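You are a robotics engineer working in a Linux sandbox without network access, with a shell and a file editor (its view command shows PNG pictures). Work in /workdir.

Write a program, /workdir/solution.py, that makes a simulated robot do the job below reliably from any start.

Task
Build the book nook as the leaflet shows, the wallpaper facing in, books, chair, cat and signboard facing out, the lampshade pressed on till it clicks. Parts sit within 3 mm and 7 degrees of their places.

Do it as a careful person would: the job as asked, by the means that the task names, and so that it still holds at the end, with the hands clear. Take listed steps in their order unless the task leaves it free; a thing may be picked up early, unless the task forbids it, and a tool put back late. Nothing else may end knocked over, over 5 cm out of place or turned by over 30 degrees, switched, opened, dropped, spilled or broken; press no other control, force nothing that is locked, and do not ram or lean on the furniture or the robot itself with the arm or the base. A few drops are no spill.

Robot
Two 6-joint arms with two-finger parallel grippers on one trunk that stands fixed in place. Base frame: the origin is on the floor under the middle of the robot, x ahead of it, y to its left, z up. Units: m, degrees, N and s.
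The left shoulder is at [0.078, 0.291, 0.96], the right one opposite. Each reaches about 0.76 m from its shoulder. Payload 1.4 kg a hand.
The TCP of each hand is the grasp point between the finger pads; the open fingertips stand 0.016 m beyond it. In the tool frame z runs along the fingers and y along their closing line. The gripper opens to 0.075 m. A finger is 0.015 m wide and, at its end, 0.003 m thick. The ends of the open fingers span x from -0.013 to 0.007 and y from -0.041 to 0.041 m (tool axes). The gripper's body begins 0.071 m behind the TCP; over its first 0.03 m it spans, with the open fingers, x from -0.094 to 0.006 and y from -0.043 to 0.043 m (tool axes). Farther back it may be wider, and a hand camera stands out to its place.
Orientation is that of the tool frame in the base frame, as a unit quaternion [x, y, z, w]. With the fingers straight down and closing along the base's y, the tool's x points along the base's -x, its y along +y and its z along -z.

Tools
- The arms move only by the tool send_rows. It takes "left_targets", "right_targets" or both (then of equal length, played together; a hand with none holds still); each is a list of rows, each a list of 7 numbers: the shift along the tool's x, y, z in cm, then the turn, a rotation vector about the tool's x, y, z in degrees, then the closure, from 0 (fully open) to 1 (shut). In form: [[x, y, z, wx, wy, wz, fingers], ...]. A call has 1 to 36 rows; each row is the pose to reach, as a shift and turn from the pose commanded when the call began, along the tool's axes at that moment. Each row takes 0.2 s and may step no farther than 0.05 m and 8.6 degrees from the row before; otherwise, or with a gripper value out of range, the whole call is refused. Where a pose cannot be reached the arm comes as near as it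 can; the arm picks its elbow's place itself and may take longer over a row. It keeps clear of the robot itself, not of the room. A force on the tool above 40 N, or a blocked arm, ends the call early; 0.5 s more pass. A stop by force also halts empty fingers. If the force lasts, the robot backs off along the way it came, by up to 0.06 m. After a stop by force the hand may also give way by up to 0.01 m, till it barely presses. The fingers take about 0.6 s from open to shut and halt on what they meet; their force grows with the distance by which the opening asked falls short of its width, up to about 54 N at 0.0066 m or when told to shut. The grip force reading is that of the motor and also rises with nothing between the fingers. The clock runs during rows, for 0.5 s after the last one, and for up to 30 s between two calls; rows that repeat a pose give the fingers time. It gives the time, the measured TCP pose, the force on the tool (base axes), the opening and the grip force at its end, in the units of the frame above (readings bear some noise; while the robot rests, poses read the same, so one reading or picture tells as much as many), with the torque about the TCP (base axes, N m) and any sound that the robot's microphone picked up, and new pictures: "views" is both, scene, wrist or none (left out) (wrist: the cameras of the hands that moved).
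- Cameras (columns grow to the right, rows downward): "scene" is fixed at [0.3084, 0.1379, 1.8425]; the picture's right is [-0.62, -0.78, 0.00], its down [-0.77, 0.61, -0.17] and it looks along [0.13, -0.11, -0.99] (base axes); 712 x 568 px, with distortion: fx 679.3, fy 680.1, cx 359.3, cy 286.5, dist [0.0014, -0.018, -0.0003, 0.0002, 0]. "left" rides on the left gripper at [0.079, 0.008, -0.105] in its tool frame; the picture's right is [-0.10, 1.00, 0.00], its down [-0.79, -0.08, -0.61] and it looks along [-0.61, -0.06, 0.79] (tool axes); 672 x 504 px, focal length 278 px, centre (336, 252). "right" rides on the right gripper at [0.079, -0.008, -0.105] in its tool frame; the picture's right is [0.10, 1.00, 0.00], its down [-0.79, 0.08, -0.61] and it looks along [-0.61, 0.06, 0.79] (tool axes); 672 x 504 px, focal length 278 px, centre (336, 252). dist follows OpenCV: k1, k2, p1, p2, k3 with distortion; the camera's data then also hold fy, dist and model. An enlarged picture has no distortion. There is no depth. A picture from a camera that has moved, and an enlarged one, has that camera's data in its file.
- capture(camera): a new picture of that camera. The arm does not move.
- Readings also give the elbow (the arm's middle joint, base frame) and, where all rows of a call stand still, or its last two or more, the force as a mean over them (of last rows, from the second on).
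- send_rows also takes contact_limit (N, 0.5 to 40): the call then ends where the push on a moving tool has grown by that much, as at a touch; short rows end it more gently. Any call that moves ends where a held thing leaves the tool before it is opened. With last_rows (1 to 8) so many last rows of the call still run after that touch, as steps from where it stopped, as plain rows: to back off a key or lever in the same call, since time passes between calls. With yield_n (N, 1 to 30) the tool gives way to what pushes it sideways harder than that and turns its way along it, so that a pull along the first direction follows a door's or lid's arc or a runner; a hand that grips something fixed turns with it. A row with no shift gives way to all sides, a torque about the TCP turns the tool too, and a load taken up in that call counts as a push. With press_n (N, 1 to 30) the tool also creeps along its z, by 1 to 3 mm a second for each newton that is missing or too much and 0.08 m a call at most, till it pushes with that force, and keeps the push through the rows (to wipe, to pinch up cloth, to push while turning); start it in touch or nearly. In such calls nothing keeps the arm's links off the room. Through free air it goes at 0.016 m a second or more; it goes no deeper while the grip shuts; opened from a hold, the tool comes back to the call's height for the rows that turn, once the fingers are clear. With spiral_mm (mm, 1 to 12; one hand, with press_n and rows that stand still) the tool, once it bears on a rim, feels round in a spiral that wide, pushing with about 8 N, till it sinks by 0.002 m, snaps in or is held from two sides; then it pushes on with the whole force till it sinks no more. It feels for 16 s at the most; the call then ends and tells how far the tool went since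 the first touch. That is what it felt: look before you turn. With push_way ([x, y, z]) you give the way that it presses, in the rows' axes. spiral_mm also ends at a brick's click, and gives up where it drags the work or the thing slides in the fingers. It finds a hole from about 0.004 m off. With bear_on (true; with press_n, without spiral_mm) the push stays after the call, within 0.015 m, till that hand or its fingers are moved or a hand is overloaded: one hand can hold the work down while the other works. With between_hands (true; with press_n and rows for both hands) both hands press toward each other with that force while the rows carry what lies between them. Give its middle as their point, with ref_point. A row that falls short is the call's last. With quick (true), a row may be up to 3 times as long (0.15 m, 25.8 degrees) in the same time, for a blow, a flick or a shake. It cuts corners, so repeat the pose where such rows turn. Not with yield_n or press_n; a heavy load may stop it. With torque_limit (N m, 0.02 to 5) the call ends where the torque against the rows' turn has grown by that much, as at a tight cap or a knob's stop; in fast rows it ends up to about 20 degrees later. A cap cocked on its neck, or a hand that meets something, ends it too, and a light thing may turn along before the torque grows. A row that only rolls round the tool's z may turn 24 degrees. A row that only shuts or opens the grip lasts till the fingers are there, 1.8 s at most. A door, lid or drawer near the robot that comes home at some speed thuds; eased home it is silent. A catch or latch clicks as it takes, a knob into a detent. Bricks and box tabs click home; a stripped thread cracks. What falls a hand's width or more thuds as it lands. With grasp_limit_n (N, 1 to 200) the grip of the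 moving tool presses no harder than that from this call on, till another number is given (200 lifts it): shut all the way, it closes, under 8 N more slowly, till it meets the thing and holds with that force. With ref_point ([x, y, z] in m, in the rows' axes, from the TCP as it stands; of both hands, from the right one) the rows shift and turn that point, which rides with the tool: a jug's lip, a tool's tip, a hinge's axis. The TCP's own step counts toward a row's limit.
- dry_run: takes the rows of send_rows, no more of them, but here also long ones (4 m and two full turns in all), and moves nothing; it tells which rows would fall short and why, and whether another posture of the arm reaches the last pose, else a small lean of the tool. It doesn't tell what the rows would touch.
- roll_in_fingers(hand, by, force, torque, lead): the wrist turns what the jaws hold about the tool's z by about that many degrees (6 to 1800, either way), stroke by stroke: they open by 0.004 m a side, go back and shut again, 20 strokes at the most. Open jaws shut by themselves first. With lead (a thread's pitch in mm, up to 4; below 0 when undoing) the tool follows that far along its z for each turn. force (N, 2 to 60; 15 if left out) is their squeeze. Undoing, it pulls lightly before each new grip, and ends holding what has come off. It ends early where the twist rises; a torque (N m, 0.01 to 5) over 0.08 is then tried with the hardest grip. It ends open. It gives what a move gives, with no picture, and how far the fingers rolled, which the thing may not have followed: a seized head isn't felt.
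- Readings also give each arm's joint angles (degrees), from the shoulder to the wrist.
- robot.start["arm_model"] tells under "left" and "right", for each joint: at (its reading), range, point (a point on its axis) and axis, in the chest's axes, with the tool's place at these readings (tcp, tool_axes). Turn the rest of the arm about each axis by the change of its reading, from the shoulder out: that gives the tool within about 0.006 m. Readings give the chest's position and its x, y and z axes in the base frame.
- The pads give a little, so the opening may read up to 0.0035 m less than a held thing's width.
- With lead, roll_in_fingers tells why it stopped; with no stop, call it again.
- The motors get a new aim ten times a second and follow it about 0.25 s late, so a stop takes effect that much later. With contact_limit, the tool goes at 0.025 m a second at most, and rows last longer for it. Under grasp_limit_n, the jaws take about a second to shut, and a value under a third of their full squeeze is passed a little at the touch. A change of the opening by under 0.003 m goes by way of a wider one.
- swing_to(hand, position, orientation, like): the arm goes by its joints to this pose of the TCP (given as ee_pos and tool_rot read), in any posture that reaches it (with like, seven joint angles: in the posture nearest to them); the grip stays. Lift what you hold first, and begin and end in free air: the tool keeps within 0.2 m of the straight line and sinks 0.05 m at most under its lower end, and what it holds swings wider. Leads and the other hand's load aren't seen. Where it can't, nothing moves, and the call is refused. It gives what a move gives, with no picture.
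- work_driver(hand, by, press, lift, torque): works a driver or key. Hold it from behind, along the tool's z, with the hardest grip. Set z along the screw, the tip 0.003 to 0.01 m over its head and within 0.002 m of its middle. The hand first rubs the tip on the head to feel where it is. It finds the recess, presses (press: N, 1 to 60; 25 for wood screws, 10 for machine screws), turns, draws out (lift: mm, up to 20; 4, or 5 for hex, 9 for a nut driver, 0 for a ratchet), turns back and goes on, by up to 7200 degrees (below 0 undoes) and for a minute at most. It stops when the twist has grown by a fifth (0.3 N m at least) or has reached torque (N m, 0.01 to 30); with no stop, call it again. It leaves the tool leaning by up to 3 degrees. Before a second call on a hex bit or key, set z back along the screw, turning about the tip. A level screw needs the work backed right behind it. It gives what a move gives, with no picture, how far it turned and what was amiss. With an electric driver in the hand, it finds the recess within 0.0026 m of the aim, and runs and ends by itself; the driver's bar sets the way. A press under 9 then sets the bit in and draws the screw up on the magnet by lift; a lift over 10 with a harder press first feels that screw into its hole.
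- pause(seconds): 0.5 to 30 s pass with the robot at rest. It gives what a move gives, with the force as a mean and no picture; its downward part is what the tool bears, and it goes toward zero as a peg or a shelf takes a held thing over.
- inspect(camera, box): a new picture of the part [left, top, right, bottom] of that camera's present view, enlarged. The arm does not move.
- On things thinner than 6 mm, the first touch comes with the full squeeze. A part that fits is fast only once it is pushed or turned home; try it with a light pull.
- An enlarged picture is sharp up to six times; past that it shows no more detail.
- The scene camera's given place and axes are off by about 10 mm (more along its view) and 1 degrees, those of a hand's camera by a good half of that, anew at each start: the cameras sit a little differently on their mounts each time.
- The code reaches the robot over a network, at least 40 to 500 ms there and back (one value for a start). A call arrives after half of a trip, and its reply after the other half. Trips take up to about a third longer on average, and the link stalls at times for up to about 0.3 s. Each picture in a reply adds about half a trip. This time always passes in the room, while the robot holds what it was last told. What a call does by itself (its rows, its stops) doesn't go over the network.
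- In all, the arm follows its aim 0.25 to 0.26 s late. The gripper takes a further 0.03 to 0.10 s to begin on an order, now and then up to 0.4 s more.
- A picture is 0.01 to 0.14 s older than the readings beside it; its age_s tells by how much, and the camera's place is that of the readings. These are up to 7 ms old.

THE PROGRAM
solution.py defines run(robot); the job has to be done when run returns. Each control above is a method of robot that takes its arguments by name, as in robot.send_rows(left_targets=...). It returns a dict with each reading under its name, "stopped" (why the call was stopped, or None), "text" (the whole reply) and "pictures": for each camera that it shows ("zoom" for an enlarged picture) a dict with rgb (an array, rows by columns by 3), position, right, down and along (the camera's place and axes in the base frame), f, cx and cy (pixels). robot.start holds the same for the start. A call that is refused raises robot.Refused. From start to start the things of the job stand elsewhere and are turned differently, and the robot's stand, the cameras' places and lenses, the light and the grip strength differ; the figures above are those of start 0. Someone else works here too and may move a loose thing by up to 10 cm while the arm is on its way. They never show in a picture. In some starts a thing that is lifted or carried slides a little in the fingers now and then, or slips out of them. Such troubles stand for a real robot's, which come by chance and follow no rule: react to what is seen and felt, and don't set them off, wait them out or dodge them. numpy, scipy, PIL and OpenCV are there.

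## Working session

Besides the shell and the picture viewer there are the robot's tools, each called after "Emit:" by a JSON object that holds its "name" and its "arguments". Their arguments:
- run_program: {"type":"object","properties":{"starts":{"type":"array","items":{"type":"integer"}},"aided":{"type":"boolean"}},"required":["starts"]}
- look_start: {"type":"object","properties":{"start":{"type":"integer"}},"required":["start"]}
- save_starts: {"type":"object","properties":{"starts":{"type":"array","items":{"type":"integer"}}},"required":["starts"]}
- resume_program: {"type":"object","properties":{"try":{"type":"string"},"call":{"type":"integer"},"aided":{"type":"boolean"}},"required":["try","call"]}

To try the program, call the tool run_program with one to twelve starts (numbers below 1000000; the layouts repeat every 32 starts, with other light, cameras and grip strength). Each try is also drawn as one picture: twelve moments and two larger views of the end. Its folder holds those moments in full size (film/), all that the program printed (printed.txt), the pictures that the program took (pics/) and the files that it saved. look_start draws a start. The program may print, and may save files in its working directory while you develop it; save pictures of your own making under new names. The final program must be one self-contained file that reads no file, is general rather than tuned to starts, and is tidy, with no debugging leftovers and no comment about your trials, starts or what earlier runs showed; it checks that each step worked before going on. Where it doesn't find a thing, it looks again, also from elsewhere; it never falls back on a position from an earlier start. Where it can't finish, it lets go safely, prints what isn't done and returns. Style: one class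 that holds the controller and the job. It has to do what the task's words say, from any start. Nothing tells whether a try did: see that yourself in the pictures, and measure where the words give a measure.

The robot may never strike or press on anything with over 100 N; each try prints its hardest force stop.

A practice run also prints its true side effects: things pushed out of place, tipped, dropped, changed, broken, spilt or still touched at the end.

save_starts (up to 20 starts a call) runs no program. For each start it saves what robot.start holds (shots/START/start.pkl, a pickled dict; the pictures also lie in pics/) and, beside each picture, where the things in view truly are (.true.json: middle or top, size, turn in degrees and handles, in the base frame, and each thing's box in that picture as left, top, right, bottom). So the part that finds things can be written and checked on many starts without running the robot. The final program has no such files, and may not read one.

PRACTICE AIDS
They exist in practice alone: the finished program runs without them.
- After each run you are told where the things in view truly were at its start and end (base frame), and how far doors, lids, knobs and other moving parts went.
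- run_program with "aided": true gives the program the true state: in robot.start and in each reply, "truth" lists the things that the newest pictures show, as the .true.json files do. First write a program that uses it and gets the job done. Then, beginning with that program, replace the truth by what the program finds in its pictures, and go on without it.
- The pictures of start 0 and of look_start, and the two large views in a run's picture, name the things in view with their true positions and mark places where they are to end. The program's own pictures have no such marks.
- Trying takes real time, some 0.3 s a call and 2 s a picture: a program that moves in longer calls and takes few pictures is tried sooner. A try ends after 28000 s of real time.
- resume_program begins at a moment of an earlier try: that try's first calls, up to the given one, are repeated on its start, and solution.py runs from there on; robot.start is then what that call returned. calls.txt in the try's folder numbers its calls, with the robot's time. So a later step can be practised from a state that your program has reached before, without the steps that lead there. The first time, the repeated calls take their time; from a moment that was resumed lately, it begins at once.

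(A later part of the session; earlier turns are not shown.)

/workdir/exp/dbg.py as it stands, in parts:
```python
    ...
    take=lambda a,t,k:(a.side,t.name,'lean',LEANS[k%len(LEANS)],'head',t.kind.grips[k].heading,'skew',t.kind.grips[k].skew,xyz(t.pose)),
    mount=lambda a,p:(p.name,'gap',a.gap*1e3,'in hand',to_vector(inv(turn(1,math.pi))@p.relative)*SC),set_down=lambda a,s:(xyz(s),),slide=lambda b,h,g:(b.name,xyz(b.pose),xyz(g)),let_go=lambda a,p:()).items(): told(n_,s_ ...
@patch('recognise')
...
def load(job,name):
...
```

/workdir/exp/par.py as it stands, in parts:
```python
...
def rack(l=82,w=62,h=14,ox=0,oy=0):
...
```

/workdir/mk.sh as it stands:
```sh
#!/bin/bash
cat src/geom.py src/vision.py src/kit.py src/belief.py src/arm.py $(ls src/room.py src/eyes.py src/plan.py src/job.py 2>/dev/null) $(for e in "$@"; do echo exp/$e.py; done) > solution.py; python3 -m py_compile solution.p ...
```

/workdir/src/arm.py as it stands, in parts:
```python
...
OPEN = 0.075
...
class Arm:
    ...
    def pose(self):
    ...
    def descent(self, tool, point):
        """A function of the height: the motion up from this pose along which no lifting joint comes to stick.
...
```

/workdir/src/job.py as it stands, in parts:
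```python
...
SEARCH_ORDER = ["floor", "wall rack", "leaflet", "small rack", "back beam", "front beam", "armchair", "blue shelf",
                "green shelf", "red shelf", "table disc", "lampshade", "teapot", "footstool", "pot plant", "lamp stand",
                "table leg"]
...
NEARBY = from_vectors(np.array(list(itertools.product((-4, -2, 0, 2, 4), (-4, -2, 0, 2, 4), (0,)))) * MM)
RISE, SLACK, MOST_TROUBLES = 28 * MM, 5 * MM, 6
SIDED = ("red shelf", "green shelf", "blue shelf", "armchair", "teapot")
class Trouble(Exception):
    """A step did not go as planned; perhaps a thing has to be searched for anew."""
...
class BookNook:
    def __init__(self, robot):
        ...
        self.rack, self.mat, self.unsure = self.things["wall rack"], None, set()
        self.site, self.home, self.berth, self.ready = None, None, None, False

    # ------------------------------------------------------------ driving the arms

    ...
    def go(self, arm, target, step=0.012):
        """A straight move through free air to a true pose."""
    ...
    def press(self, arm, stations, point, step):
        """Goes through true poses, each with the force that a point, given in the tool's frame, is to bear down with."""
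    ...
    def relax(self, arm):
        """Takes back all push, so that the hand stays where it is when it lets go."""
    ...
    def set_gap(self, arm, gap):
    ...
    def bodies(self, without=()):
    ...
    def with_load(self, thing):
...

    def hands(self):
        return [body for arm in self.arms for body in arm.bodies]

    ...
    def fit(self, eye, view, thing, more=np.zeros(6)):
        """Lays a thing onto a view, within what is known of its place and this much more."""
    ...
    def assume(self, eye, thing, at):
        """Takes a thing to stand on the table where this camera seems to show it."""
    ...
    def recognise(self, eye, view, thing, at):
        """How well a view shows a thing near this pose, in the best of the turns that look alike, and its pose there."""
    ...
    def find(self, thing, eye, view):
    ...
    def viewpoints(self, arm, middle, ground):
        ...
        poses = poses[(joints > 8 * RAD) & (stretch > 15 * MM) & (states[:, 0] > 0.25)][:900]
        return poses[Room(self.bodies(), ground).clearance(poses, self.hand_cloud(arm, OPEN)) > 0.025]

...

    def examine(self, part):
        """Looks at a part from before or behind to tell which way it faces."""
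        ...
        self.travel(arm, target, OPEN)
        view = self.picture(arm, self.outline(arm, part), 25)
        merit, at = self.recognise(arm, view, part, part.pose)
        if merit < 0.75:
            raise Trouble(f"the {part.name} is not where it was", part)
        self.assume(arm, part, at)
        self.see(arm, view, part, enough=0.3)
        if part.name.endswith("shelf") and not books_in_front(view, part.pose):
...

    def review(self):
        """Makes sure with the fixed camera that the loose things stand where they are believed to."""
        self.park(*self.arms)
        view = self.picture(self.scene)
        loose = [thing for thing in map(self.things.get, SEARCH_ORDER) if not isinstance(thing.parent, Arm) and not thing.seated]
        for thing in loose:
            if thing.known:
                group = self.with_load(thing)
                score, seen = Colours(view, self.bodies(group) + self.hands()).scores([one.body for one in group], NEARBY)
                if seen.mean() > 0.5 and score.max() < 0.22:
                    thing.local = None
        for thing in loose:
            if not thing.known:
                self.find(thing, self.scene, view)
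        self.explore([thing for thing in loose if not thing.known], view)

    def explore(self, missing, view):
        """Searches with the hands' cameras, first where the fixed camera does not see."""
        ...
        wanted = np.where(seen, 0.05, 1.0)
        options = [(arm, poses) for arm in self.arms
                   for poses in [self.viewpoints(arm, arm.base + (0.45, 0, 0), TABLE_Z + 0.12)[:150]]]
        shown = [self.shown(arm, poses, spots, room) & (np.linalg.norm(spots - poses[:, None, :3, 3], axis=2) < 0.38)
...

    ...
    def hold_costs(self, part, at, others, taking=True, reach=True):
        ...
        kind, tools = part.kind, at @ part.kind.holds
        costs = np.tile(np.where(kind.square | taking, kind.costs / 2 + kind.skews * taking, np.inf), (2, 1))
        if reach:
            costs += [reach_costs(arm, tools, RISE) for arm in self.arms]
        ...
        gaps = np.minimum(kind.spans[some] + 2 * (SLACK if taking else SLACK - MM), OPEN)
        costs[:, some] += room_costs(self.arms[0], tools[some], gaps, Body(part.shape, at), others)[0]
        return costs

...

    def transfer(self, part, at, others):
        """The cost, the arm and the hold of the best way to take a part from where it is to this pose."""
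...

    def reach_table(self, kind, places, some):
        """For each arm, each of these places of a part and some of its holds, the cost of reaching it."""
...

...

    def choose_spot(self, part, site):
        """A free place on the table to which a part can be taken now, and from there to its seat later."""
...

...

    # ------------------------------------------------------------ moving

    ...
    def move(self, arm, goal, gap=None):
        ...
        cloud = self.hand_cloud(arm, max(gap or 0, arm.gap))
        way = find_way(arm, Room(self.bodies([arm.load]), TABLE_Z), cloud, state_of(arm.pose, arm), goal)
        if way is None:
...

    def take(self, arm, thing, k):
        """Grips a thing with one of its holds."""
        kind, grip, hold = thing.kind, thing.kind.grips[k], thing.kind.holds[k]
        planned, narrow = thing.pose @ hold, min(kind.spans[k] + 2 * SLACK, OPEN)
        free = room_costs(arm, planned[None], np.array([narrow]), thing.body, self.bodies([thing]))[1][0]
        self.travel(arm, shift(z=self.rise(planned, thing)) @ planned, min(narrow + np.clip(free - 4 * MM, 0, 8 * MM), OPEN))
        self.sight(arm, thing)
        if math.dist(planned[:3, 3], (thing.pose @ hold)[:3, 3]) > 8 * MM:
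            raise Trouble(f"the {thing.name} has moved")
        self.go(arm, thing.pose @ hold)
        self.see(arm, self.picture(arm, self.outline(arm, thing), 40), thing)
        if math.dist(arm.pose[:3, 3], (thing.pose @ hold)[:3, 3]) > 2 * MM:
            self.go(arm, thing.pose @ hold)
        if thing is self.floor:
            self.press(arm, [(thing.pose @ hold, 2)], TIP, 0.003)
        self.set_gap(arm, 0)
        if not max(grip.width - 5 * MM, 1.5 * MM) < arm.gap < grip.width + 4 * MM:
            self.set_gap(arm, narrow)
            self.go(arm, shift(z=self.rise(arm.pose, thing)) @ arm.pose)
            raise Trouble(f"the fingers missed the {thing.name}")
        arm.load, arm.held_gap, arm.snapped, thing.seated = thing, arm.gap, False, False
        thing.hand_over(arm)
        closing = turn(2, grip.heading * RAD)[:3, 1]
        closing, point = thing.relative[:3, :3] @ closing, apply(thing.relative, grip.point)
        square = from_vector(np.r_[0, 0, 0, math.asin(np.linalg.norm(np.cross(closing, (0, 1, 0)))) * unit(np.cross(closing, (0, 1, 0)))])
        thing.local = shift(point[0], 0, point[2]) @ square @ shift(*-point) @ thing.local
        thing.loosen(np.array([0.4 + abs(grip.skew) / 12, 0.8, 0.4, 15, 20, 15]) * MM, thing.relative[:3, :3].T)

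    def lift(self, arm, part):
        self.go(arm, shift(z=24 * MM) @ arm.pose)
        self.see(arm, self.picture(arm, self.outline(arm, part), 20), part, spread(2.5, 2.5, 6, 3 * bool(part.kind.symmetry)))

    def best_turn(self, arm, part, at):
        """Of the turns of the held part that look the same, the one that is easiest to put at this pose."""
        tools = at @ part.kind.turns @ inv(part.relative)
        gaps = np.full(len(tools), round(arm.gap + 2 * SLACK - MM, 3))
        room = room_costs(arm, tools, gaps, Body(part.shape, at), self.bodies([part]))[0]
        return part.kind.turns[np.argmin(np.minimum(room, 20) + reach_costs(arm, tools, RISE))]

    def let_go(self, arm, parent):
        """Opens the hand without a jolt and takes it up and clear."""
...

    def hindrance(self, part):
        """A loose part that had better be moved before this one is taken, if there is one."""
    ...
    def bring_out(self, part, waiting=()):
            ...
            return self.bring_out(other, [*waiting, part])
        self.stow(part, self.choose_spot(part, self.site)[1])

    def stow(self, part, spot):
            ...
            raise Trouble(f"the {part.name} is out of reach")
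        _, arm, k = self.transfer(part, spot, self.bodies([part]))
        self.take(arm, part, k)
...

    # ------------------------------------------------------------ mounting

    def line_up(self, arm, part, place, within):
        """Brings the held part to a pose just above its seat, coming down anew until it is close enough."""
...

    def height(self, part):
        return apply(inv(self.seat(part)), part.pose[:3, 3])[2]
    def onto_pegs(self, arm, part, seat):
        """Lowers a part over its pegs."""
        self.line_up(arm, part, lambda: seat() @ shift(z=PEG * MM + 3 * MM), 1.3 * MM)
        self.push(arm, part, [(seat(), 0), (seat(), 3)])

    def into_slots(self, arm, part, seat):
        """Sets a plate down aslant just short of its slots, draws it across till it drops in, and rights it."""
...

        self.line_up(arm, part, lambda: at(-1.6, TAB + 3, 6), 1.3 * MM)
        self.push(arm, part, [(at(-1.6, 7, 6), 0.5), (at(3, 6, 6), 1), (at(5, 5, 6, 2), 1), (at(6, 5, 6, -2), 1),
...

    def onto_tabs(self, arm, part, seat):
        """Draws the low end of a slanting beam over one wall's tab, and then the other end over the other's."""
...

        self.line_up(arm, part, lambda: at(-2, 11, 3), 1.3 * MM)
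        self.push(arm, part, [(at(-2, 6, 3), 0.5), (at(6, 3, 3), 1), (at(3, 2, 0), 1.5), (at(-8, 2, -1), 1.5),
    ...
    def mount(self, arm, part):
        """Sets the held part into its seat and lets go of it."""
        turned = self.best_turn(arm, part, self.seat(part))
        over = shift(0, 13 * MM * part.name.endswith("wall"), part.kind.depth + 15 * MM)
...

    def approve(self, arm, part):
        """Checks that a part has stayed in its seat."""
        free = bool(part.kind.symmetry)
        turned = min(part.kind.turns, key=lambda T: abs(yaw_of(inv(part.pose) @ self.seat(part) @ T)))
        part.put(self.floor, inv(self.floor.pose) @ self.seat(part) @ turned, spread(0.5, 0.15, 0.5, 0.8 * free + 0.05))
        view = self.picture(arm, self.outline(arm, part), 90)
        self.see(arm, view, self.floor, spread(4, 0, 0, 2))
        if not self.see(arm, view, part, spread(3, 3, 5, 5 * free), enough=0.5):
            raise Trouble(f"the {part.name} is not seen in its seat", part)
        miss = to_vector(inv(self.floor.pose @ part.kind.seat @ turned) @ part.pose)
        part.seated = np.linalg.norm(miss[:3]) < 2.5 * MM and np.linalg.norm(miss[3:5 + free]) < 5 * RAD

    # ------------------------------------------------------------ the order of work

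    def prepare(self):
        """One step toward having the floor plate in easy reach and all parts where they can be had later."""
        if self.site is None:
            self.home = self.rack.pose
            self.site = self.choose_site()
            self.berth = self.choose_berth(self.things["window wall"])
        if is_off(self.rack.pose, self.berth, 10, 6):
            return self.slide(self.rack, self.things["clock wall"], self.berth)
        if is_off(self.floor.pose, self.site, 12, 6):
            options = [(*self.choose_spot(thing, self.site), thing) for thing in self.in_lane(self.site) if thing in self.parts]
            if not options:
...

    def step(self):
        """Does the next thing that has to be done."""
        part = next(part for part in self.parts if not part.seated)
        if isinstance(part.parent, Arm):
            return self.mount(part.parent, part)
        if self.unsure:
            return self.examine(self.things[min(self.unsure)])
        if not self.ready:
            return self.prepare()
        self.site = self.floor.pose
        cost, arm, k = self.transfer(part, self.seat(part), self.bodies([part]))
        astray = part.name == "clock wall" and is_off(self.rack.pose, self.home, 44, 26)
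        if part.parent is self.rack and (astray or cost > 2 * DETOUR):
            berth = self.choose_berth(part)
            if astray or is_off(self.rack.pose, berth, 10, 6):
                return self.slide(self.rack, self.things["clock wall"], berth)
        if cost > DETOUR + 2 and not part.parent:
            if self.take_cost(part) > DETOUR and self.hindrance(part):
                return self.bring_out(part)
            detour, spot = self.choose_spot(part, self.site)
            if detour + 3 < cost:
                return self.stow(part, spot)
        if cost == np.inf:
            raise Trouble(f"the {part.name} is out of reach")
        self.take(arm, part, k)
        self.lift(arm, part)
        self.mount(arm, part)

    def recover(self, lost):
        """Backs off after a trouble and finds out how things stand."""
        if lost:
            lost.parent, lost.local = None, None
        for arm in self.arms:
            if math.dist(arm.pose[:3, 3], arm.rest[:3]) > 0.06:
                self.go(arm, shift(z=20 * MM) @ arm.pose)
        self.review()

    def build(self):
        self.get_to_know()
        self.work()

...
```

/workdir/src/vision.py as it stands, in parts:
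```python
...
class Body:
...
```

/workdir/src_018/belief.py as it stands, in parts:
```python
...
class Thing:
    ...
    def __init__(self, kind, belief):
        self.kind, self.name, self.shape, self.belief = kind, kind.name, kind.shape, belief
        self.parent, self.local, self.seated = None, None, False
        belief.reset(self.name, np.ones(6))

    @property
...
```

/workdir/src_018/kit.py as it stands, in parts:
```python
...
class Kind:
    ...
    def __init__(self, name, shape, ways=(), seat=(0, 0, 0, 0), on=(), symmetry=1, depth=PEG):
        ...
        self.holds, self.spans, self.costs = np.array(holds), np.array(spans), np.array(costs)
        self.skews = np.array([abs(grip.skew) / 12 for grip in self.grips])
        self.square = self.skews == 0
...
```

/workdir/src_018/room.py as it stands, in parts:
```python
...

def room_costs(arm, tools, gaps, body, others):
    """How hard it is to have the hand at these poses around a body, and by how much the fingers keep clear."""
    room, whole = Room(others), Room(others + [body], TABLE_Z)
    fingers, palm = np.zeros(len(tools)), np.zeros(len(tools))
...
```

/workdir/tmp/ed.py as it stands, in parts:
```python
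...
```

View /workdir/tmp/a.png

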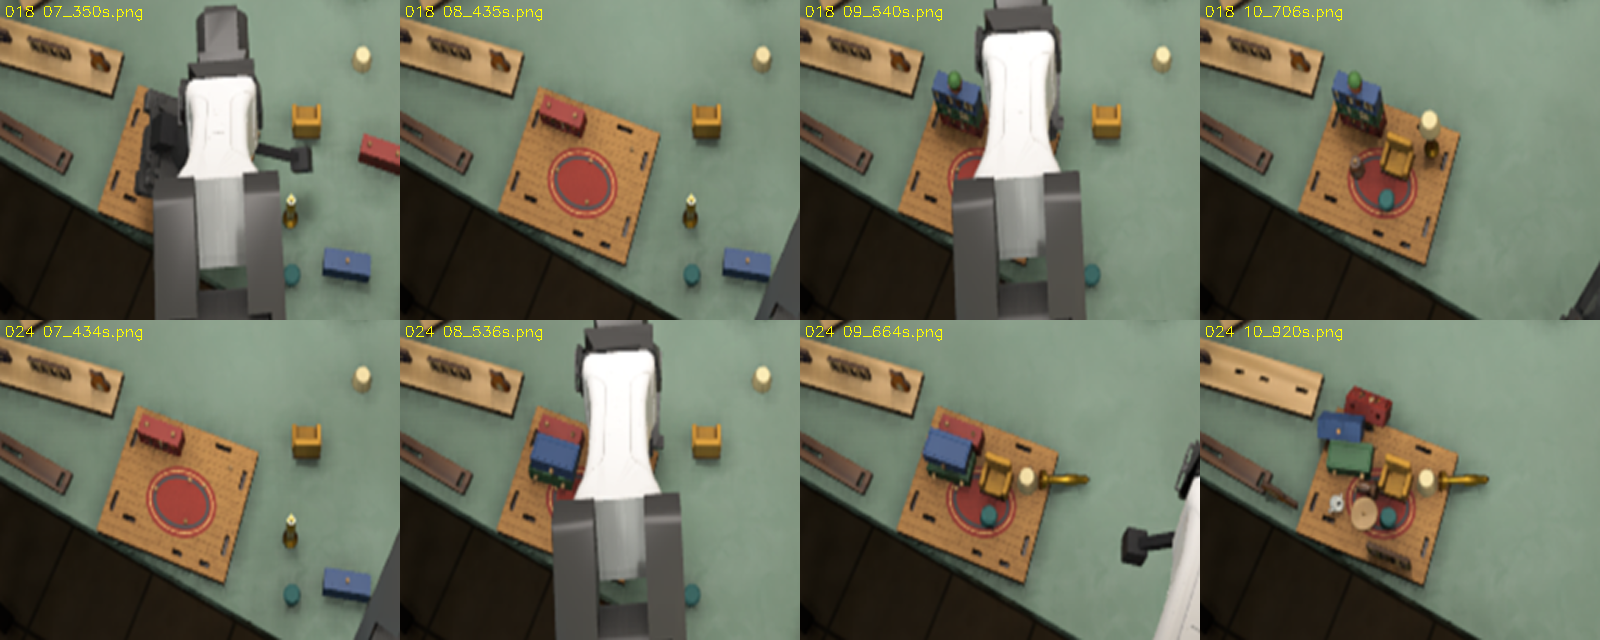

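```bash
cd /workdir && cat tmp/dry.py tmp/pkg.sh tmp/new.py; cat > tmp/e.py <<'EOF'
exec(open('/workdir/tmp/ed.py').read())
# ---- room costs without the body
sub(R,'''def room_costs(arm, tools, gaps, body, others):
    """How hard it is to have the hand at these poses around a body, and by how much the fingers keep clear."""
    room, whole = Room(others), Room(others + [body], TABLE_Z)''','''def room_costs(arm, tools, gaps, others, *gripped):
    """How hard it is to have the hand at these poses, and by how much the fingers keep clear of the other bodies."""
    room, whole = Room(others), Room(others + list(gripped), TABLE_Z)''')
sub(J,'room_costs(self.arms[0], tools[some], gaps, Body(part.shape, at), others)[0]','room_costs(self.arms[0], tools[some], gaps, others, Body(part.shape, at))[0]')
sub(J,'''        costs = np.tile(np.where(kind.square | taking, kind.costs / 2 + kind.skews * taking, np.inf), (2, 1))
''','''        costs = np.where(kind.square | taking, kind.costs / 2 + (kind.skews + part.mishaps) * taking, np.inf)
''')
sub(B,'''        self.parent, self.local, self.seated = None, None, False
''','''        self.parent, self.local, self.seated = None, None, False
        self.mishaps = np.zeros((2, len(kind.holds)))
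''')
sub(K,'self.skews = np.array([abs(grip.skew) / 12 for grip in self.grips])','self.skews = np.array([abs(grip.skew) / 8 for grip in self.grips])')
between(J,'''    def transfer(self''','''    def reach_table''','''    def transfer(self, part, at, skewed=False):
        """The cost, the arm and the hold of the best way to take a part from where it is to this pose."""
        kind, others = part.kind, self.bodies([part])
        costs = self.hold_costs(part, part.pose, others) + np.where(kind.square | skewed, 0, np.inf)
        costs += kind.by_family(self.hold_costs(part, at, others, False))[:, kind.families]
        side, k = np.unravel_index(np.argmin(costs), costs.shape)
        return costs[side, k], self.arms[side], k

''')
# ---- spots
between(J,'''    def choose_spot(self''','''    # ------------------------------------------------------------ moving''','''    def spots(self, part):
        """Free places on the table for a part, with a cost for those that are far, tight or before a far part."""
        kind, yaws = part.kind, np.arange(0, 360 / part.kind.symmetry, 30) if part.kind.symmetry else [0]
        spots = np.array([upright(x, y, TABLE_Z - kind.shape.low[2], yaw * RAD) for x in np.arange(0.28, 0.64, 0.03)
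                          for y in np.arange(-0.5, 0.72, 0.03) for yaw in yaws])
        spots = spots[inside(self.mat, corners_at(spots, kind.shape)).min(1) > 12 * MM]
        kept_free = self.lane(self.floor, self.site) + self.lane(self.rack, self.home)
        free = Room(self.bodies([part]) + kept_free).clearance(spots, kind.cloud * (1, 1, 0))
        spots, free = spots[free > 17 * MM], free[free > 17 * MM]
        costs = 2 * np.linalg.norm(spots[:, :3, 3] - part.pose[:3, 3], axis=1) + 40 * (MARGINS[-1] - free)
        for one, arm in itertools.product(self.parts, self.arms):
            if one is not part and not one.parent and one.known and 0.56 < math.dist(one.pose[:2, 3], arm.base[:2]) < 0.72:
                out = unit(one.pose[:2, 3] - arm.base[:2])
                along, across = ((one.pose[:2, 3] - spots[:, :2, 3]) @ np.c_[out, out[::-1] * (1, -1)]).T
                costs += 3 * ((along > 0) & (along < 0.19) & (np.abs(across) < 0.06 + kind.shape.high[0]))
        return spots, costs

    def choose_spot(self, part):
        """The cost and the pose of a spot to which a part can be taken now, and from there to its seat later."""
        kind, (spots, extra) = part.kind, self.spots(part)
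        now, later = self.bodies([part]), self.outlook(part, self.site)
        takes = kind.by_family(self.hold_costs(part, part.pose, now))
        puts = kind.by_family(self.hold_costs(part, self.site @ kind.seat, later, False))

        def total(first, second):
            return (takes[:, None] + first).min((0, 2)) + (puts[:, None] + second).min((0, 2))

        table = kind.by_family(self.reach_table(kind, spots, kind.coarse))
        rough, best = total(table, table) + extra, (np.inf, None)
        for k in np.argsort(rough)[:40]:
            if rough[k] + 1 < best[0]:
                first, second = (kind.by_family(self.hold_costs(part, spots[k], others, False))[:, None] for others in (now, later))
                best = min(best, (total(first, second)[0] + extra[k], spots[k]), key=lambda entry: entry[0])
        return best

    def easiest(self, arm, places, extra=0.0):
        """The number of the place at which the held part, as it lies in the hand, is easiest to put."""
        tools = places @ inv(arm.load.relative)
        costs = reach_costs(arm, tools, RISE) + extra
        some = np.argsort(costs)[:60]
        gaps = np.full(len(some), round(arm.gap + 2 * SLACK - MM, 3))
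        return some[np.argmin(costs[some] + np.minimum(room_costs(arm, tools[some], gaps, self.bodies([arm.load]))[0], 20))]

''')
sub(J,'self.choose_spot(part, self.site)','self.choose_spot(part)',0)
sub(J,'self.choose_spot(thing, self.site)','self.choose_spot(thing)',0)
sub(J,'Room(self.bodies([arm.load]), TABLE_Z), cloud','Room(self.bodies([arm.load]) + self.ghosts, TABLE_Z), cloud')
sub(J,'''        self.site, self.home, self.berth, self.ready = None, None, None, False
''','''        self.site, self.home, self.berth, self.ready = None, None, None, False
        self.lost, self.ghosts, self.troubles, self.slides = set(), [], 0, 0
''')
# ---- take .. set_down
between(J,'''    def take(self''','''    def hindrance(self''','''    def take(self, arm, thing, k):
        """Grips a thing with one of its holds."""
        kind, grip, hold, side = thing.kind, thing.kind.grips[k], thing.kind.holds[k], self.arms.index(arm)
        planned, narrow = thing.pose @ hold, min(kind.spans[k] + 2 * SLACK, OPEN)
        free = room_costs(arm, planned[None], np.array([narrow]), self.bodies([thing]))[1][0]
        thing.mishaps[side, k] += 1
        self.travel(arm, shift(z=self.rise(planned, thing)) @ planned, min(narrow + np.clip(free - 4 * MM, 0, 8 * MM), OPEN))
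        self.sight(arm, thing)
        if math.dist(planned[:3, 3], (thing.pose @ hold)[:3, 3]) > 8 * MM:
            raise Trouble(f"the {thing.name} has moved")
        self.go(arm, thing.pose @ hold)
        self.see(arm, self.picture(arm, self.outline(arm, thing), 40), thing)
        if math.dist(arm.pose[:3, 3], (thing.pose @ hold)[:3, 3]) > 2 * MM:
            self.go(arm, thing.pose @ hold)
        if thing is self.floor:
            self.press(arm, [(thing.pose @ hold, 2)], TIP, 0.003)
        self.set_gap(arm, 0)
        if not max(grip.width - 5 * MM, 1.5 * MM) < arm.gap < max(grip.width, kind.spans[k]) + 4 * MM:
            self.set_gap(arm, narrow)
            self.go(arm, shift(z=self.rise(arm.pose, thing)) @ arm.pose)
            raise Trouble(f"the fingers missed the {thing.name}")
        arm.load, arm.held_gap, arm.snapped, thing.seated, thing.mishaps[:] = thing, min(arm.gap, grip.width), False, False, 0
        thing.hand_over(arm)
        self.square_up(arm, thing, grip)

    def square_up(self, arm, thing, grip):
        """Allows for the fingers having centred and turned a thing. A skewed hand may have turned it only partly."""
        axis = np.cross(thing.relative[:3, :3] @ turn(2, grip.heading * RAD)[:3, 1], (0, 1, 0))
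        point, before = apply(thing.relative, grip.point), thing.local
        thing.loosen(np.array([0.4 + abs(grip.skew) / 12, 0.8, 0.4, 15, 20, 15 + abs(grip.skew)]) * MM, thing.relative[:3, :3].T)
        options = [shift(point[0], 0, point[2]) @ from_vector(np.r_[0, 0, 0, share * math.asin(np.linalg.norm(axis)) * unit(axis)])
                   @ shift(*-point) @ before for share in np.linspace(1, 0, 1 + abs(grip.skew) // 6)]
        view, supports = self.picture(arm, self.outline(arm, thing), 60) if grip.skew else None, []
        for thing.local in options:
            supports.append(view and self.fit(arm, view, thing).support)
        thing.local = options[np.argmax(supports)]

    def lift(self, arm, part):
        self.go(arm, shift(z=24 * MM) @ arm.pose)
        self.see(arm, self.picture(arm, self.outline(arm, part), 20), part, spread(2.5, 2.5, 6, 3 * bool(part.kind.symmetry)))

    def let_go(self, arm, parent):
        """Opens the hand without a jolt and takes it up and clear."""
        thing, arm.load = arm.load, None
        thing.hand_over(parent)
        self.set_gap(arm, arm.gap + 2 * SLACK)
        self.go(arm, shift(z=self.rise(arm.pose, thing)) @ arm.pose)

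    def set_down(self, arm, spots, costs):
        """Stands the held part on the table, at the best of these spots."""
        part = arm.load
        spots = (spots[:, None] @ part.kind.turns).reshape(-1, 4, 4)
        spot = spots[self.easiest(arm, spots, np.repeat(costs, len(part.kind.turns)))]
        self.travel(arm, shift(z=20 * MM) @ spot @ inv(part.relative))
        part.loosen(spread(0.1, 0.1, 0.2, 0.1 * bool(part.kind.symmetry)))
        self.see(arm, self.picture(arm, self.outline(arm, part), 20), part, spread(2.5, 2.5, 6, 3 * bool(part.kind.symmetry)))
        self.push(arm, part, [(spot, 0), (spot, 1.5)], step=0.005)
        self.relax(arm)
        self.let_go(arm, None)
        part.settle()
        self.sight(arm, part)

''')
between(J,'''        _, arm, k = self.transfer(part, spot, self.bodies([part]))''','''    # ------------------------------------------------------------ mounting''','''        _, arm, k = self.transfer(part, spot, skewed=True)
        self.take(arm, part, k)
        self.lift(arm, part)
        angles = np.array([0, -13, 13, -26, 26])
        self.set_down(arm, around(spot, [0], [0], angles), np.abs(angles) / 13)

    def slide(self, board, handle, goal):
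        """Slides the floor plate or a rack over the table, holding it by a handle that stands on it."""
        there = goal @ inv(board.pose) @ handle.pose
        costs = self.hold_costs(handle, handle.pose, self.bodies([handle]))
        costs += [reach_costs(arm, there @ handle.kind.holds, RISE) for arm in self.arms]
        side, k = np.unravel_index(np.argmin(costs), costs.shape)
        if costs[side, k] == np.inf:
            raise Trouble(f"the {board.name} is out of reach")
        arm, place = self.arms[side], handle.relative
        self.take(arm, handle, k)
        if handle is not board:
            board.put(arm, handle.relative @ inv(place), spread(2, 1, 1, 1))
        try:
            self.drag(arm, board, goal)
        finally:
            board.hand_over(None)
            if handle is not board:
                handle.put(board, place, spread(0.4, 0.2, 1, 0.3))
            board.settle()
            self.let_go(arm, None if handle is board else board)
        self.sight(arm, board)

    def drag(self, arm, board, goal):
        """Draws a held board to a pose in stages, as long as it lies flat and follows the hand."""
        way = to_vector(inv(board.pose) @ goal)
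        stages, start = math.ceil(max(np.linalg.norm(way[:3]) / 0.045, abs(way[5]) / (18 * RAD), 1)), board.pose
        for stage in range(1, stages + 3):
            self.push(arm, board, [(board.pose, 1), (blend(start, goal, min(stage / stages, 1)), 1)], step=0.006)
            self.relax(arm)
            board.loosen(spread(2, 1, 1.5, 2))
            if not self.see(arm, self.picture(arm, self.outline(arm, board)), board, spread(15, 0, 0, 8)):
                return
            if not is_off(board.pose, goal, 5, 3) or tilt_of(board.pose) > 4 * RAD:
                return

''')
# ---- mounting
between(J,'''    def line_up(self''','''    def height(self''','''    def above(self, arm, place, height):
        """The held part's pose at a height on its way down to a place."""
        return arm.descent(place @ inv(arm.load.relative), place[:3, 3])(height) @ place

    def line_up(self, arm, part, place, height):
        """Brings the held part to a height above a place, coming down anew until it is close enough."""
        for attempt in range(3):
            if attempt:
                self.go(arm, self.above(arm, place(), height + 12 * MM) @ inv(part.relative))
            self.go(arm, self.above(arm, place(), height) @ inv(part.relative), 0.007)
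            self.look(arm, part)
            miss = part.pose[:3, 3] - place()[:3, 3]
            if np.linalg.norm(miss[:2]) < 1.8 * MM and miss[2] > height - 3 * MM:
                return

''')
between(J,'''        self.line_up(arm, part, lambda: seat() @ shift(z=PEG''','''    def into_slots''','''        self.line_up(arm, part, seat, (PEG + 5) * MM)
        self.push(arm, part, [(self.above(arm, seat(), (PEG + 1.5) * MM), 0), (seat(), 0), (seat(), 3)])

''')
between(J,'''        self.line_up(arm, part, lambda: at(-1.6, TAB + 3''','''    def onto_tabs''','''        self.line_up(arm, part, lambda: at(-1.6, TAB, 6), 5 * MM)
        self.push(arm, part, [(self.above(arm, at(-1.6, TAB, 6), 1.5 * MM), 0), (at(-1.6, 7, 6), 0.5), (at(3, 6, 6), 1),
                              (at(5, 5, 6, 2), 1), (at(6, 5, 6, -2), 1), (at(4, 3, 3, 2), 1.5), (at(2, 1, 0, -1), 2),
                              (at(0, 0, -0.5), 4), (at(0, 0, 0), 4)], (0, 0, -TAB * MM), 1.2 * MM)

''')
sub(J,'self.line_up(arm, part, lambda: at(-2, 11, 3), 1.3 * MM)','self.line_up(arm, part, lambda: at(-2, 8, 3), 5 * MM)')
between(J,'''        turned = self.best_turn(arm, part, self.seat(part))''','''    def approve(self''','''        turned = part.kind.turns[self.easiest(arm, self.seat(part) @ part.kind.turns)]
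        way = self.into_slots if part.name in RACKED else self.onto_tabs if part.name.endswith("beam") else self.onto_pegs
        if not arm.snapped or part.name != "lampshade":
            place = self.seat(part) @ shift(y=13 * MM * part.name.endswith("wall")) @ turned
            self.travel(arm, self.above(arm, place, part.kind.depth + 17 * MM) @ inv(part.relative))
            self.look(arm, part)
            for offset in (0, 0, 0, 1.5, -1.5, 0, 3, -3):
                aside = shift(*offset * MM * unit(arm.pose[:3, 0] * (1, 1, 0)))
                way(arm, part, lambda: aside @ self.seat(part) @ turned)
                self.relax(arm)
                self.floor.loosen(spread(0.4, 0, 0, 0.2))
                self.look(arm, part)
                if part.name == "lampshade" and self.height(part) < 3.7 * MM:
                    self.click(arm, part)
                if arm.snapped if part.name == "lampshade" else self.height(part) < 0.45 * part.kind.depth:
                    break
                self.go(arm, shift(z=16 * MM) @ arm.pose)
            else:
                raise Trouble(f"the {part.name} does not go into its seat")
        self.let_go(arm, self.floor)
        self.approve(arm, part)

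''')
between(J,'''    def approve(self''','''    # ------------------------------------------------------------ the order of work''','''    def approve(self, arm, part):
        """Checks that a part has stayed in its seat, if need be in a second view from elsewhere."""
        free, fast = bool(part.kind.symmetry), arm.snapped and part.name == "lampshade"
        turned = min(part.kind.turns, key=lambda T: abs(yaw_of(inv(part.pose) @ self.seat(part) @ T)))
        for again in (False, True):
            part.put(self.floor, inv(self.floor.pose) @ self.seat(part) @ turned, spread(0.5, 0.15, 0.5, 0.8 * free + 0.05))
            arm = self.face(part) if again else arm
            view = self.picture(arm, self.outline(arm, part), 90)
            self.see(arm, view, self.floor, spread(4, 0, 0, 2))
            seen = self.see(arm, view, part, spread(3, 3, 5, 5 * free), enough=0.5)
            miss = to_vector(inv(self.floor.pose @ part.kind.seat @ turned) @ part.pose)
            part.seated = fast or seen and np.linalg.norm(miss[:3]) < 2.5 * MM and np.linalg.norm(miss[3:5 + free]) < 5 * RAD
            if part.seated:
                self.troubles = 0
                return
        raise Trouble(f"the {part.name} is not in its seat", None if seen else part)

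''')
# ---- examine / explore
between(J,'''    def examine(self''','''        view = self.picture(arm, self.outline(arm, part), 25)''','''    def face(self, part):
        """Takes a hand to where its camera sees a part well from before or behind, and tells which."""
        low, high = part.shape.low, part.shape.high
        middle, room = apply(part.pose, (0, 0, high[2] / 2)), Room(self.bodies([part]))
        faces, options = apply(part.pose, [(0, low[1], high[2] / 2), (0, high[1], high[2] / 2)]), []
        for arm in self.free_arms():
            poses = self.viewpoints(arm, middle, TABLE_Z + 0.03)
            sight = (poses @ arm.mount)[:, :3, 3] - middle
            facing = unit(sight) @ part.pose[:3, 1]
            shown = self.shown(arm, poses, faces, room)[np.arange(len(poses)), np.int32(facing > 0)]
            merit = shown * np.minimum(np.abs(facing), 0.6) / np.maximum(np.linalg.norm(sight, axis=1), 0.17)
            options += [(merit[k], arm, poses[k]) for k in np.argsort(-merit)[:1]]
        _, arm, target = max(options, key=lambda option: option[0])
        self.travel(arm, target, OPEN)
        return arm

    def examine(self, part):
        """Tells from close by which way a part faces."""
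        arm = self.face(part)
''')
sub(J,'''    def hands(self):''','''    def free_arms(self):
        return [arm for arm in self.arms if not arm.load]

    def hands(self):''')
sub(J,'''        options = [(arm, poses) for arm in self.arms
                   for poses in [self.viewpoints(arm, arm.base + (0.45, 0, 0), TABLE_Z + 0.12)[:150]]]''','''        options = [(arm, self.viewpoints(arm, arm.base + (0.45, 0, 0), TABLE_Z + 0.12)[:150]) for arm in self.free_arms()]''')
sub(J,'return poses[Room(self.bodies(), ground).clearance','return poses[Room(self.bodies() + self.ghosts, ground).clearance')
between(J,'''    def review(self''','''    def explore(self''','''    def review(self):
        """Makes sure with the fixed camera that the loose things stand where they are believed to, or finds them anew."""
        self.park(*self.arms)
        view = self.picture(self.scene)
        loose = [thing for thing in self.things.values() if not thing.parent and not thing.seated]
        for thing in [thing for thing in loose if thing.known]:
            group = self.with_load(thing)
            score, seen = Colours(view, self.bodies(group) + self.hands()).scores([one.body for one in group], NEARBY)
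            if thing in self.lost or seen.mean() > 0.5 and score.max() < 0.22:
                self.ghosts += [one.body for one in group]
                thing.local = None
        self.lost = set()
        missing = [thing for thing in map(self.things.get, SEARCH_ORDER) if not thing.known]
        self.explore([thing for thing in missing if not self.find(thing, self.scene, view)], view)
        self.ghosts = [body for body in self.ghosts if not self.things[body.name].known]

''')
sub(J,'''        merit, at = self.recognise(arm, view, part, part.pose)
        if merit < 0.75:
            raise Trouble(f"the {part.name} is not where it was", part)
        self.assume(arm, part, at)
''','''        merit, at = self.recognise(arm, view, part, part.pose)
        self.assume(arm, part, at)
        if merit < 0.75:
            raise Trouble(f"the {part.name} is not where it was", part)
''')
# ---- order of work
between(J,'''    def step(self''',None,'''    def step(self):
        """Does the next thing that has to be done."""
        part = next(part for part in self.parts if not part.seated)
        for one in [self.floor] + self.parts:
            if not one.known:
                raise Trouble(f"the {one.name} cannot be found")
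        for arm in self.arms:
            if arm.load is part and self.ready and (part.name in RACKED or self.troubles % 3 or arm.snapped):
                return self.mount(arm, part)
            if arm.load:
                return self.set_down(arm, *self.spots(arm.load))
        if self.unsure:
            return self.examine(self.things[min(self.unsure)])
        if not self.ready:
            return self.prepare()
        self.site = self.floor.pose
        cost, arm, k = self.transfer(part, self.seat(part))
        astray = part.name == "clock wall" and is_off(self.rack.pose, self.home, 44, 26)
        if part.parent is self.rack and (astray or cost > 2 * DETOUR) and self.slides < MOST_SLIDES:
            berth = self.choose_berth(part)
            if astray or is_off(self.rack.pose, berth, 10, 6):
                self.slides += 1
                return self.slide(self.rack, self.things["clock wall"], berth)
        if cost > DETOUR + 2 and not part.parent:
            if self.take_cost(part) > DETOUR and self.hindrance(part):
                return self.bring_out(part)
            detour, spot = self.choose_spot(part)
            if detour + 3 < cost:
                return self.stow(part, spot)
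        if cost == np.inf:
            raise Trouble(f"the {part.name} is out of reach")
        self.take(arm, part, k)
        self.lift(arm, part)
        self.mount(arm, part)

    def recover(self):
        """Backs off after a trouble and finds out how things stand."""
        for thing in self.lost:
            thing.hand_over(None)
        for arm in self.arms:
            arm.load = None if arm.load in self.lost else arm.load
            if math.dist(arm.pose[:3, 3], arm.rest[:3]) > 0.06:
                self.go(arm, shift(z=20 * MM) @ arm.pose)
        self.review()

    def work(self):
        """Goes on step by step till all parts sit, or till troubles keep coming with no headway."""
        troubled = False
        for _ in range(MOST_STEPS):
            if self.troubles > MOST_TROUBLES or all(part.seated for part in self.parts):
                return
            try:
                if troubled:
                    self.recover()
                troubled = False
                self.step()
            except (Trouble, self.robot.Refused) as trouble:
                print("Trouble:", trouble)
                self.troubles, troubled = self.troubles + 1, True
                self.lost |= {getattr(trouble, "lost", None)} - {None}

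    def finish(self):
        """Sets down what a hand still holds, takes both hands clear and tells how far the job has got."""
        for arm in self.arms:
            try:
                if arm.load and arm.load not in self.lost:
                    self.set_down(arm, *self.spots(arm.load))
                arm.load = None
                self.park(arm)
            except (Trouble, self.robot.Refused) as trouble:
                print("Trouble:", trouble)
        left = [part.name for part in self.parts if not part.seated]
        print(f"Not done: {', '.join(left)}." if left else "The book nook is built.")

    def build(self):
        try:
            self.get_to_know()
            self.work()
        except (Trouble, self.robot.Refused) as trouble:
            print("Trouble:", trouble)
        self.finish()


def run(robot):
    BookNook(robot).build()
''')
sub(J,'RISE, SLACK, MOST_TROUBLES = 28 * MM, 5 * MM, 6','RISE, SLACK = 28 * MM, 5 * MM\nMOST_STEPS, MOST_TROUBLES, MOST_SLIDES = 120, 8, 6')
sub(J,'''        if is_off(self.rack.pose, self.berth, 10, 6):
            return self.slide(''','''        if is_off(self.rack.pose, self.berth, 10, 6) and self.slides < MOST_SLIDES / 2:
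            self.slides += 1
            return self.slide(''')
EOF
python3 tmp/e.py; sed -i "s/set_down=lambda a,s:(xyz(s),)/set_down=lambda a,s,c:(xyz(s[0]),len(s))/" exp/dbg.py; ./mk.sh dbg
```

```text
# kinematic dry run of the plan with perfect sight
exec(open('/workdir/tmp/new.py').read())
class Kin:
    def __init__(s,n):
        s.start=Scene.__new__(Scene); s.start=pickle.load(open(f'/workdir/shots/{n%32 if n%32<12 else 0}/start.pkl','rb')); s.t=0
class KArm(Arm):
    def note(self,r):
        if not hasattr(self,'reply'): _note(self,r); self.friction*=0
    def send(self,aims,closure=None,**o):
        self.closure=self.closure if closure is None else closure
        self.aim=aims[-1]; self.angles=self.solve(self.aim)[0]; self.reply={'stopped':None,'text':'click'}; self.snapped=self.load is not None and self.load.name=='lampshade' and abs(self.load.pose[2,3]-.817)<.002; self.robot.t+=.2*len(aims)+.7
        self.gap=max(OPEN*(1-self.closure),getattr(self,'width',0)); return True
    def bend(self,*a): return np.zeros(6)
    def learn_lag(self,*a): pass
_note=Arm.note; Arm=KArm
class Dry(BookNook):
    def picture(s,*a,**k): s.pics+=1
    def outline(s,*a): pass
    def see(s,*a,**k): return True
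    def take(s,arm,thing,k):
        arm.width=0; g=thing.kind.grips[k]; old=arm.set_gap
        def sg(gap,**o): arm.width=g.width; return old(gap)
        arm.set_gap=sg; q,j,st=arm.solve(thing.pose@thing.kind.holds[k]); c=s.hold_costs(thing,thing.pose,s.bodies([thing]))[s.arms.index(arm),k]
        s.line.append(f'{thing.name[:8]} {arm.side[0]} l{LEANS[k%len(LEANS)]:.0f} c{c:.1f}'); super().take(arm,thing,k); del arm.set_gap
    def mount(s,arm,part):
        at=s.seat(part); tool=at@s.best_turn(arm,part,at)@inv(part.relative)
        s.line[-1]+=f'+{reach_costs(arm,tool[None],RISE)[0]:.1f}+{room_costs(arm,tool[None],np.array([arm.gap+.008]),Body(part.shape,at),s.bodies([part]))[0][0]:.1f}'; super().mount(arm,part)
    def set_down(s,arm,spot): s.line[-1]+=f' STOW{spot[:2,3]}'; super().set_down(arm,spot)
    def slide(s,b,h,goal): a=b.pose; super().slide(b,h,goal); s.line[-1]+=f' SLIDE{a[:2,3]}{yaw_of(a)/RAD:.0f}>{goal[:2,3]}{yaw_of(goal)/RAD:.0f}'
def layout(n):
    fs=sorted(glob.glob(f'/workdir/runs/*_start{n}/end.pkl'))
    for f in fs[::-1]:
        L=pickle.load(open(f,'rb'))['layout']
        if len(L['poses'])==23 and 'get_to_know ok' in open(f[:-7]+'log.txt').read(): return L
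    L=pickle.load(open(f'/workdir/tmp/lay{n}.pkl','rb')); return L
def dry(n,L):
    job=Dry(Kin(n)); job.pics=0; job.line=[]; job.mat=L['mat']; t0=time.time()
    for name,T in L['poses'].items():
        if name in RACKED: r,x,y=RACKED[name]; job.things[name].put(job.things[r],shift(x*MM,y*MM),spread(1,1,1,1))
        else: job.things[name].put(None,upright(*T[:2,3],TABLE_Z-job.things[name].shape.low[2],yaw_of(T)),spread(1,1,1,1))
    for arm in job.arms: arm.send([poses_of(arm.rest)])
    try:
        for _ in range(60):
            if all(p.seated for p in job.parts): break
            job.step()
        r='ok'
    except Trouble as e: r='FAIL '+str(e)
    return job,f'{n} {r} sim {job.robot.t:.0f}s pics {job.pics} cpu {time.time()-t0:.0f}s'
if __name__=='__main__':
    for n in map(int,sys.argv[1:]):
        job,r=dry(n,layout(n)); print(r,'\n   ',' | '.join(job.line),flush=True)
#!/bin/bash
# run a python script over numbers on two cores
s=$1; shift; echo "$@" | tr ' ' '\n' | OMP_NUM_THREADS=1 OPENBLAS_NUM_THREADS=1 xargs -P2 -n1 python3 $s
import sys,pickle,time,glob,json,os
for f in ['geom','vision','kit','belief','arm','room','eyes','job']: exec(compile(open(f'/workdir/src/{f}.py').read(),f'/workdir/src/{f}.py','exec'))
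sys.path.insert(0,'/workdir/tmp'); from mont import mont
np.set_printoptions(precision=2,suppress=True,linewidth=170)
class Fake:
    def __init__(s,n): s.start=pickle.load(open(f'/workdir/shots/{n}/start.pkl','rb'))
class Scene:
    """offline robot with scene zooms from tiles"""
    def __init__(s,n,run='012'):
        s.D=D=pickle.load(open(f'/workdir/runs/{run}_start{n}/D.pkl','rb')); s.start=D['start']; s.truth=D['start']['truth']; s.calls=0
        W=D['whole']; h,w=W['rgb'].shape[:2]; s.big=np.zeros((4*h,4*w,3),np.uint8); base=View(W)
        for b,p,_ in D['tiles']:
            v=View(p); xs,ys=np.meshgrid(np.arange(4*b[0],4*b[2]),np.arange(4*b[1],4*b[3]))
            px=v.project(base.eye+base.rays(np.stack([(xs+.5)/4-.5,(ys+.5)/4-.5],-1))).astype(np.float32)
            s.big[ys,xs]=cv2.remap(p['rgb'],px[...,0],px[...,1],cv2.INTER_LINEAR,borderMode=cv2.BORDER_REPLICATE)
    def inspect(s,camera,box):
        s.calls+=1; W=dict(s.D['whole']); h,w=W['rgb'].shape[:2]; k=w/(box[2]-box[0])
        if k>1.01:
            M=np.array([[4/k,0,4*box[0]+2/k-.5],[0,4/k,4*box[1]+2/k-.5]]); src=s.big if k>3 else cv2.GaussianBlur(s.big,(0,0),1.6/k)
            W.update(rgb=cv2.warpAffine(src,M,(w,h),flags=cv2.INTER_CUBIC|cv2.WARP_INVERSE_MAP,borderMode=cv2.BORDER_REPLICATE),f=W['f']*k,cx=(W['cx']-box[0])*k,cy=(W['cy']-box[1])*k)
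        return {'pictures':{'zoom':W}}
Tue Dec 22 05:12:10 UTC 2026
```

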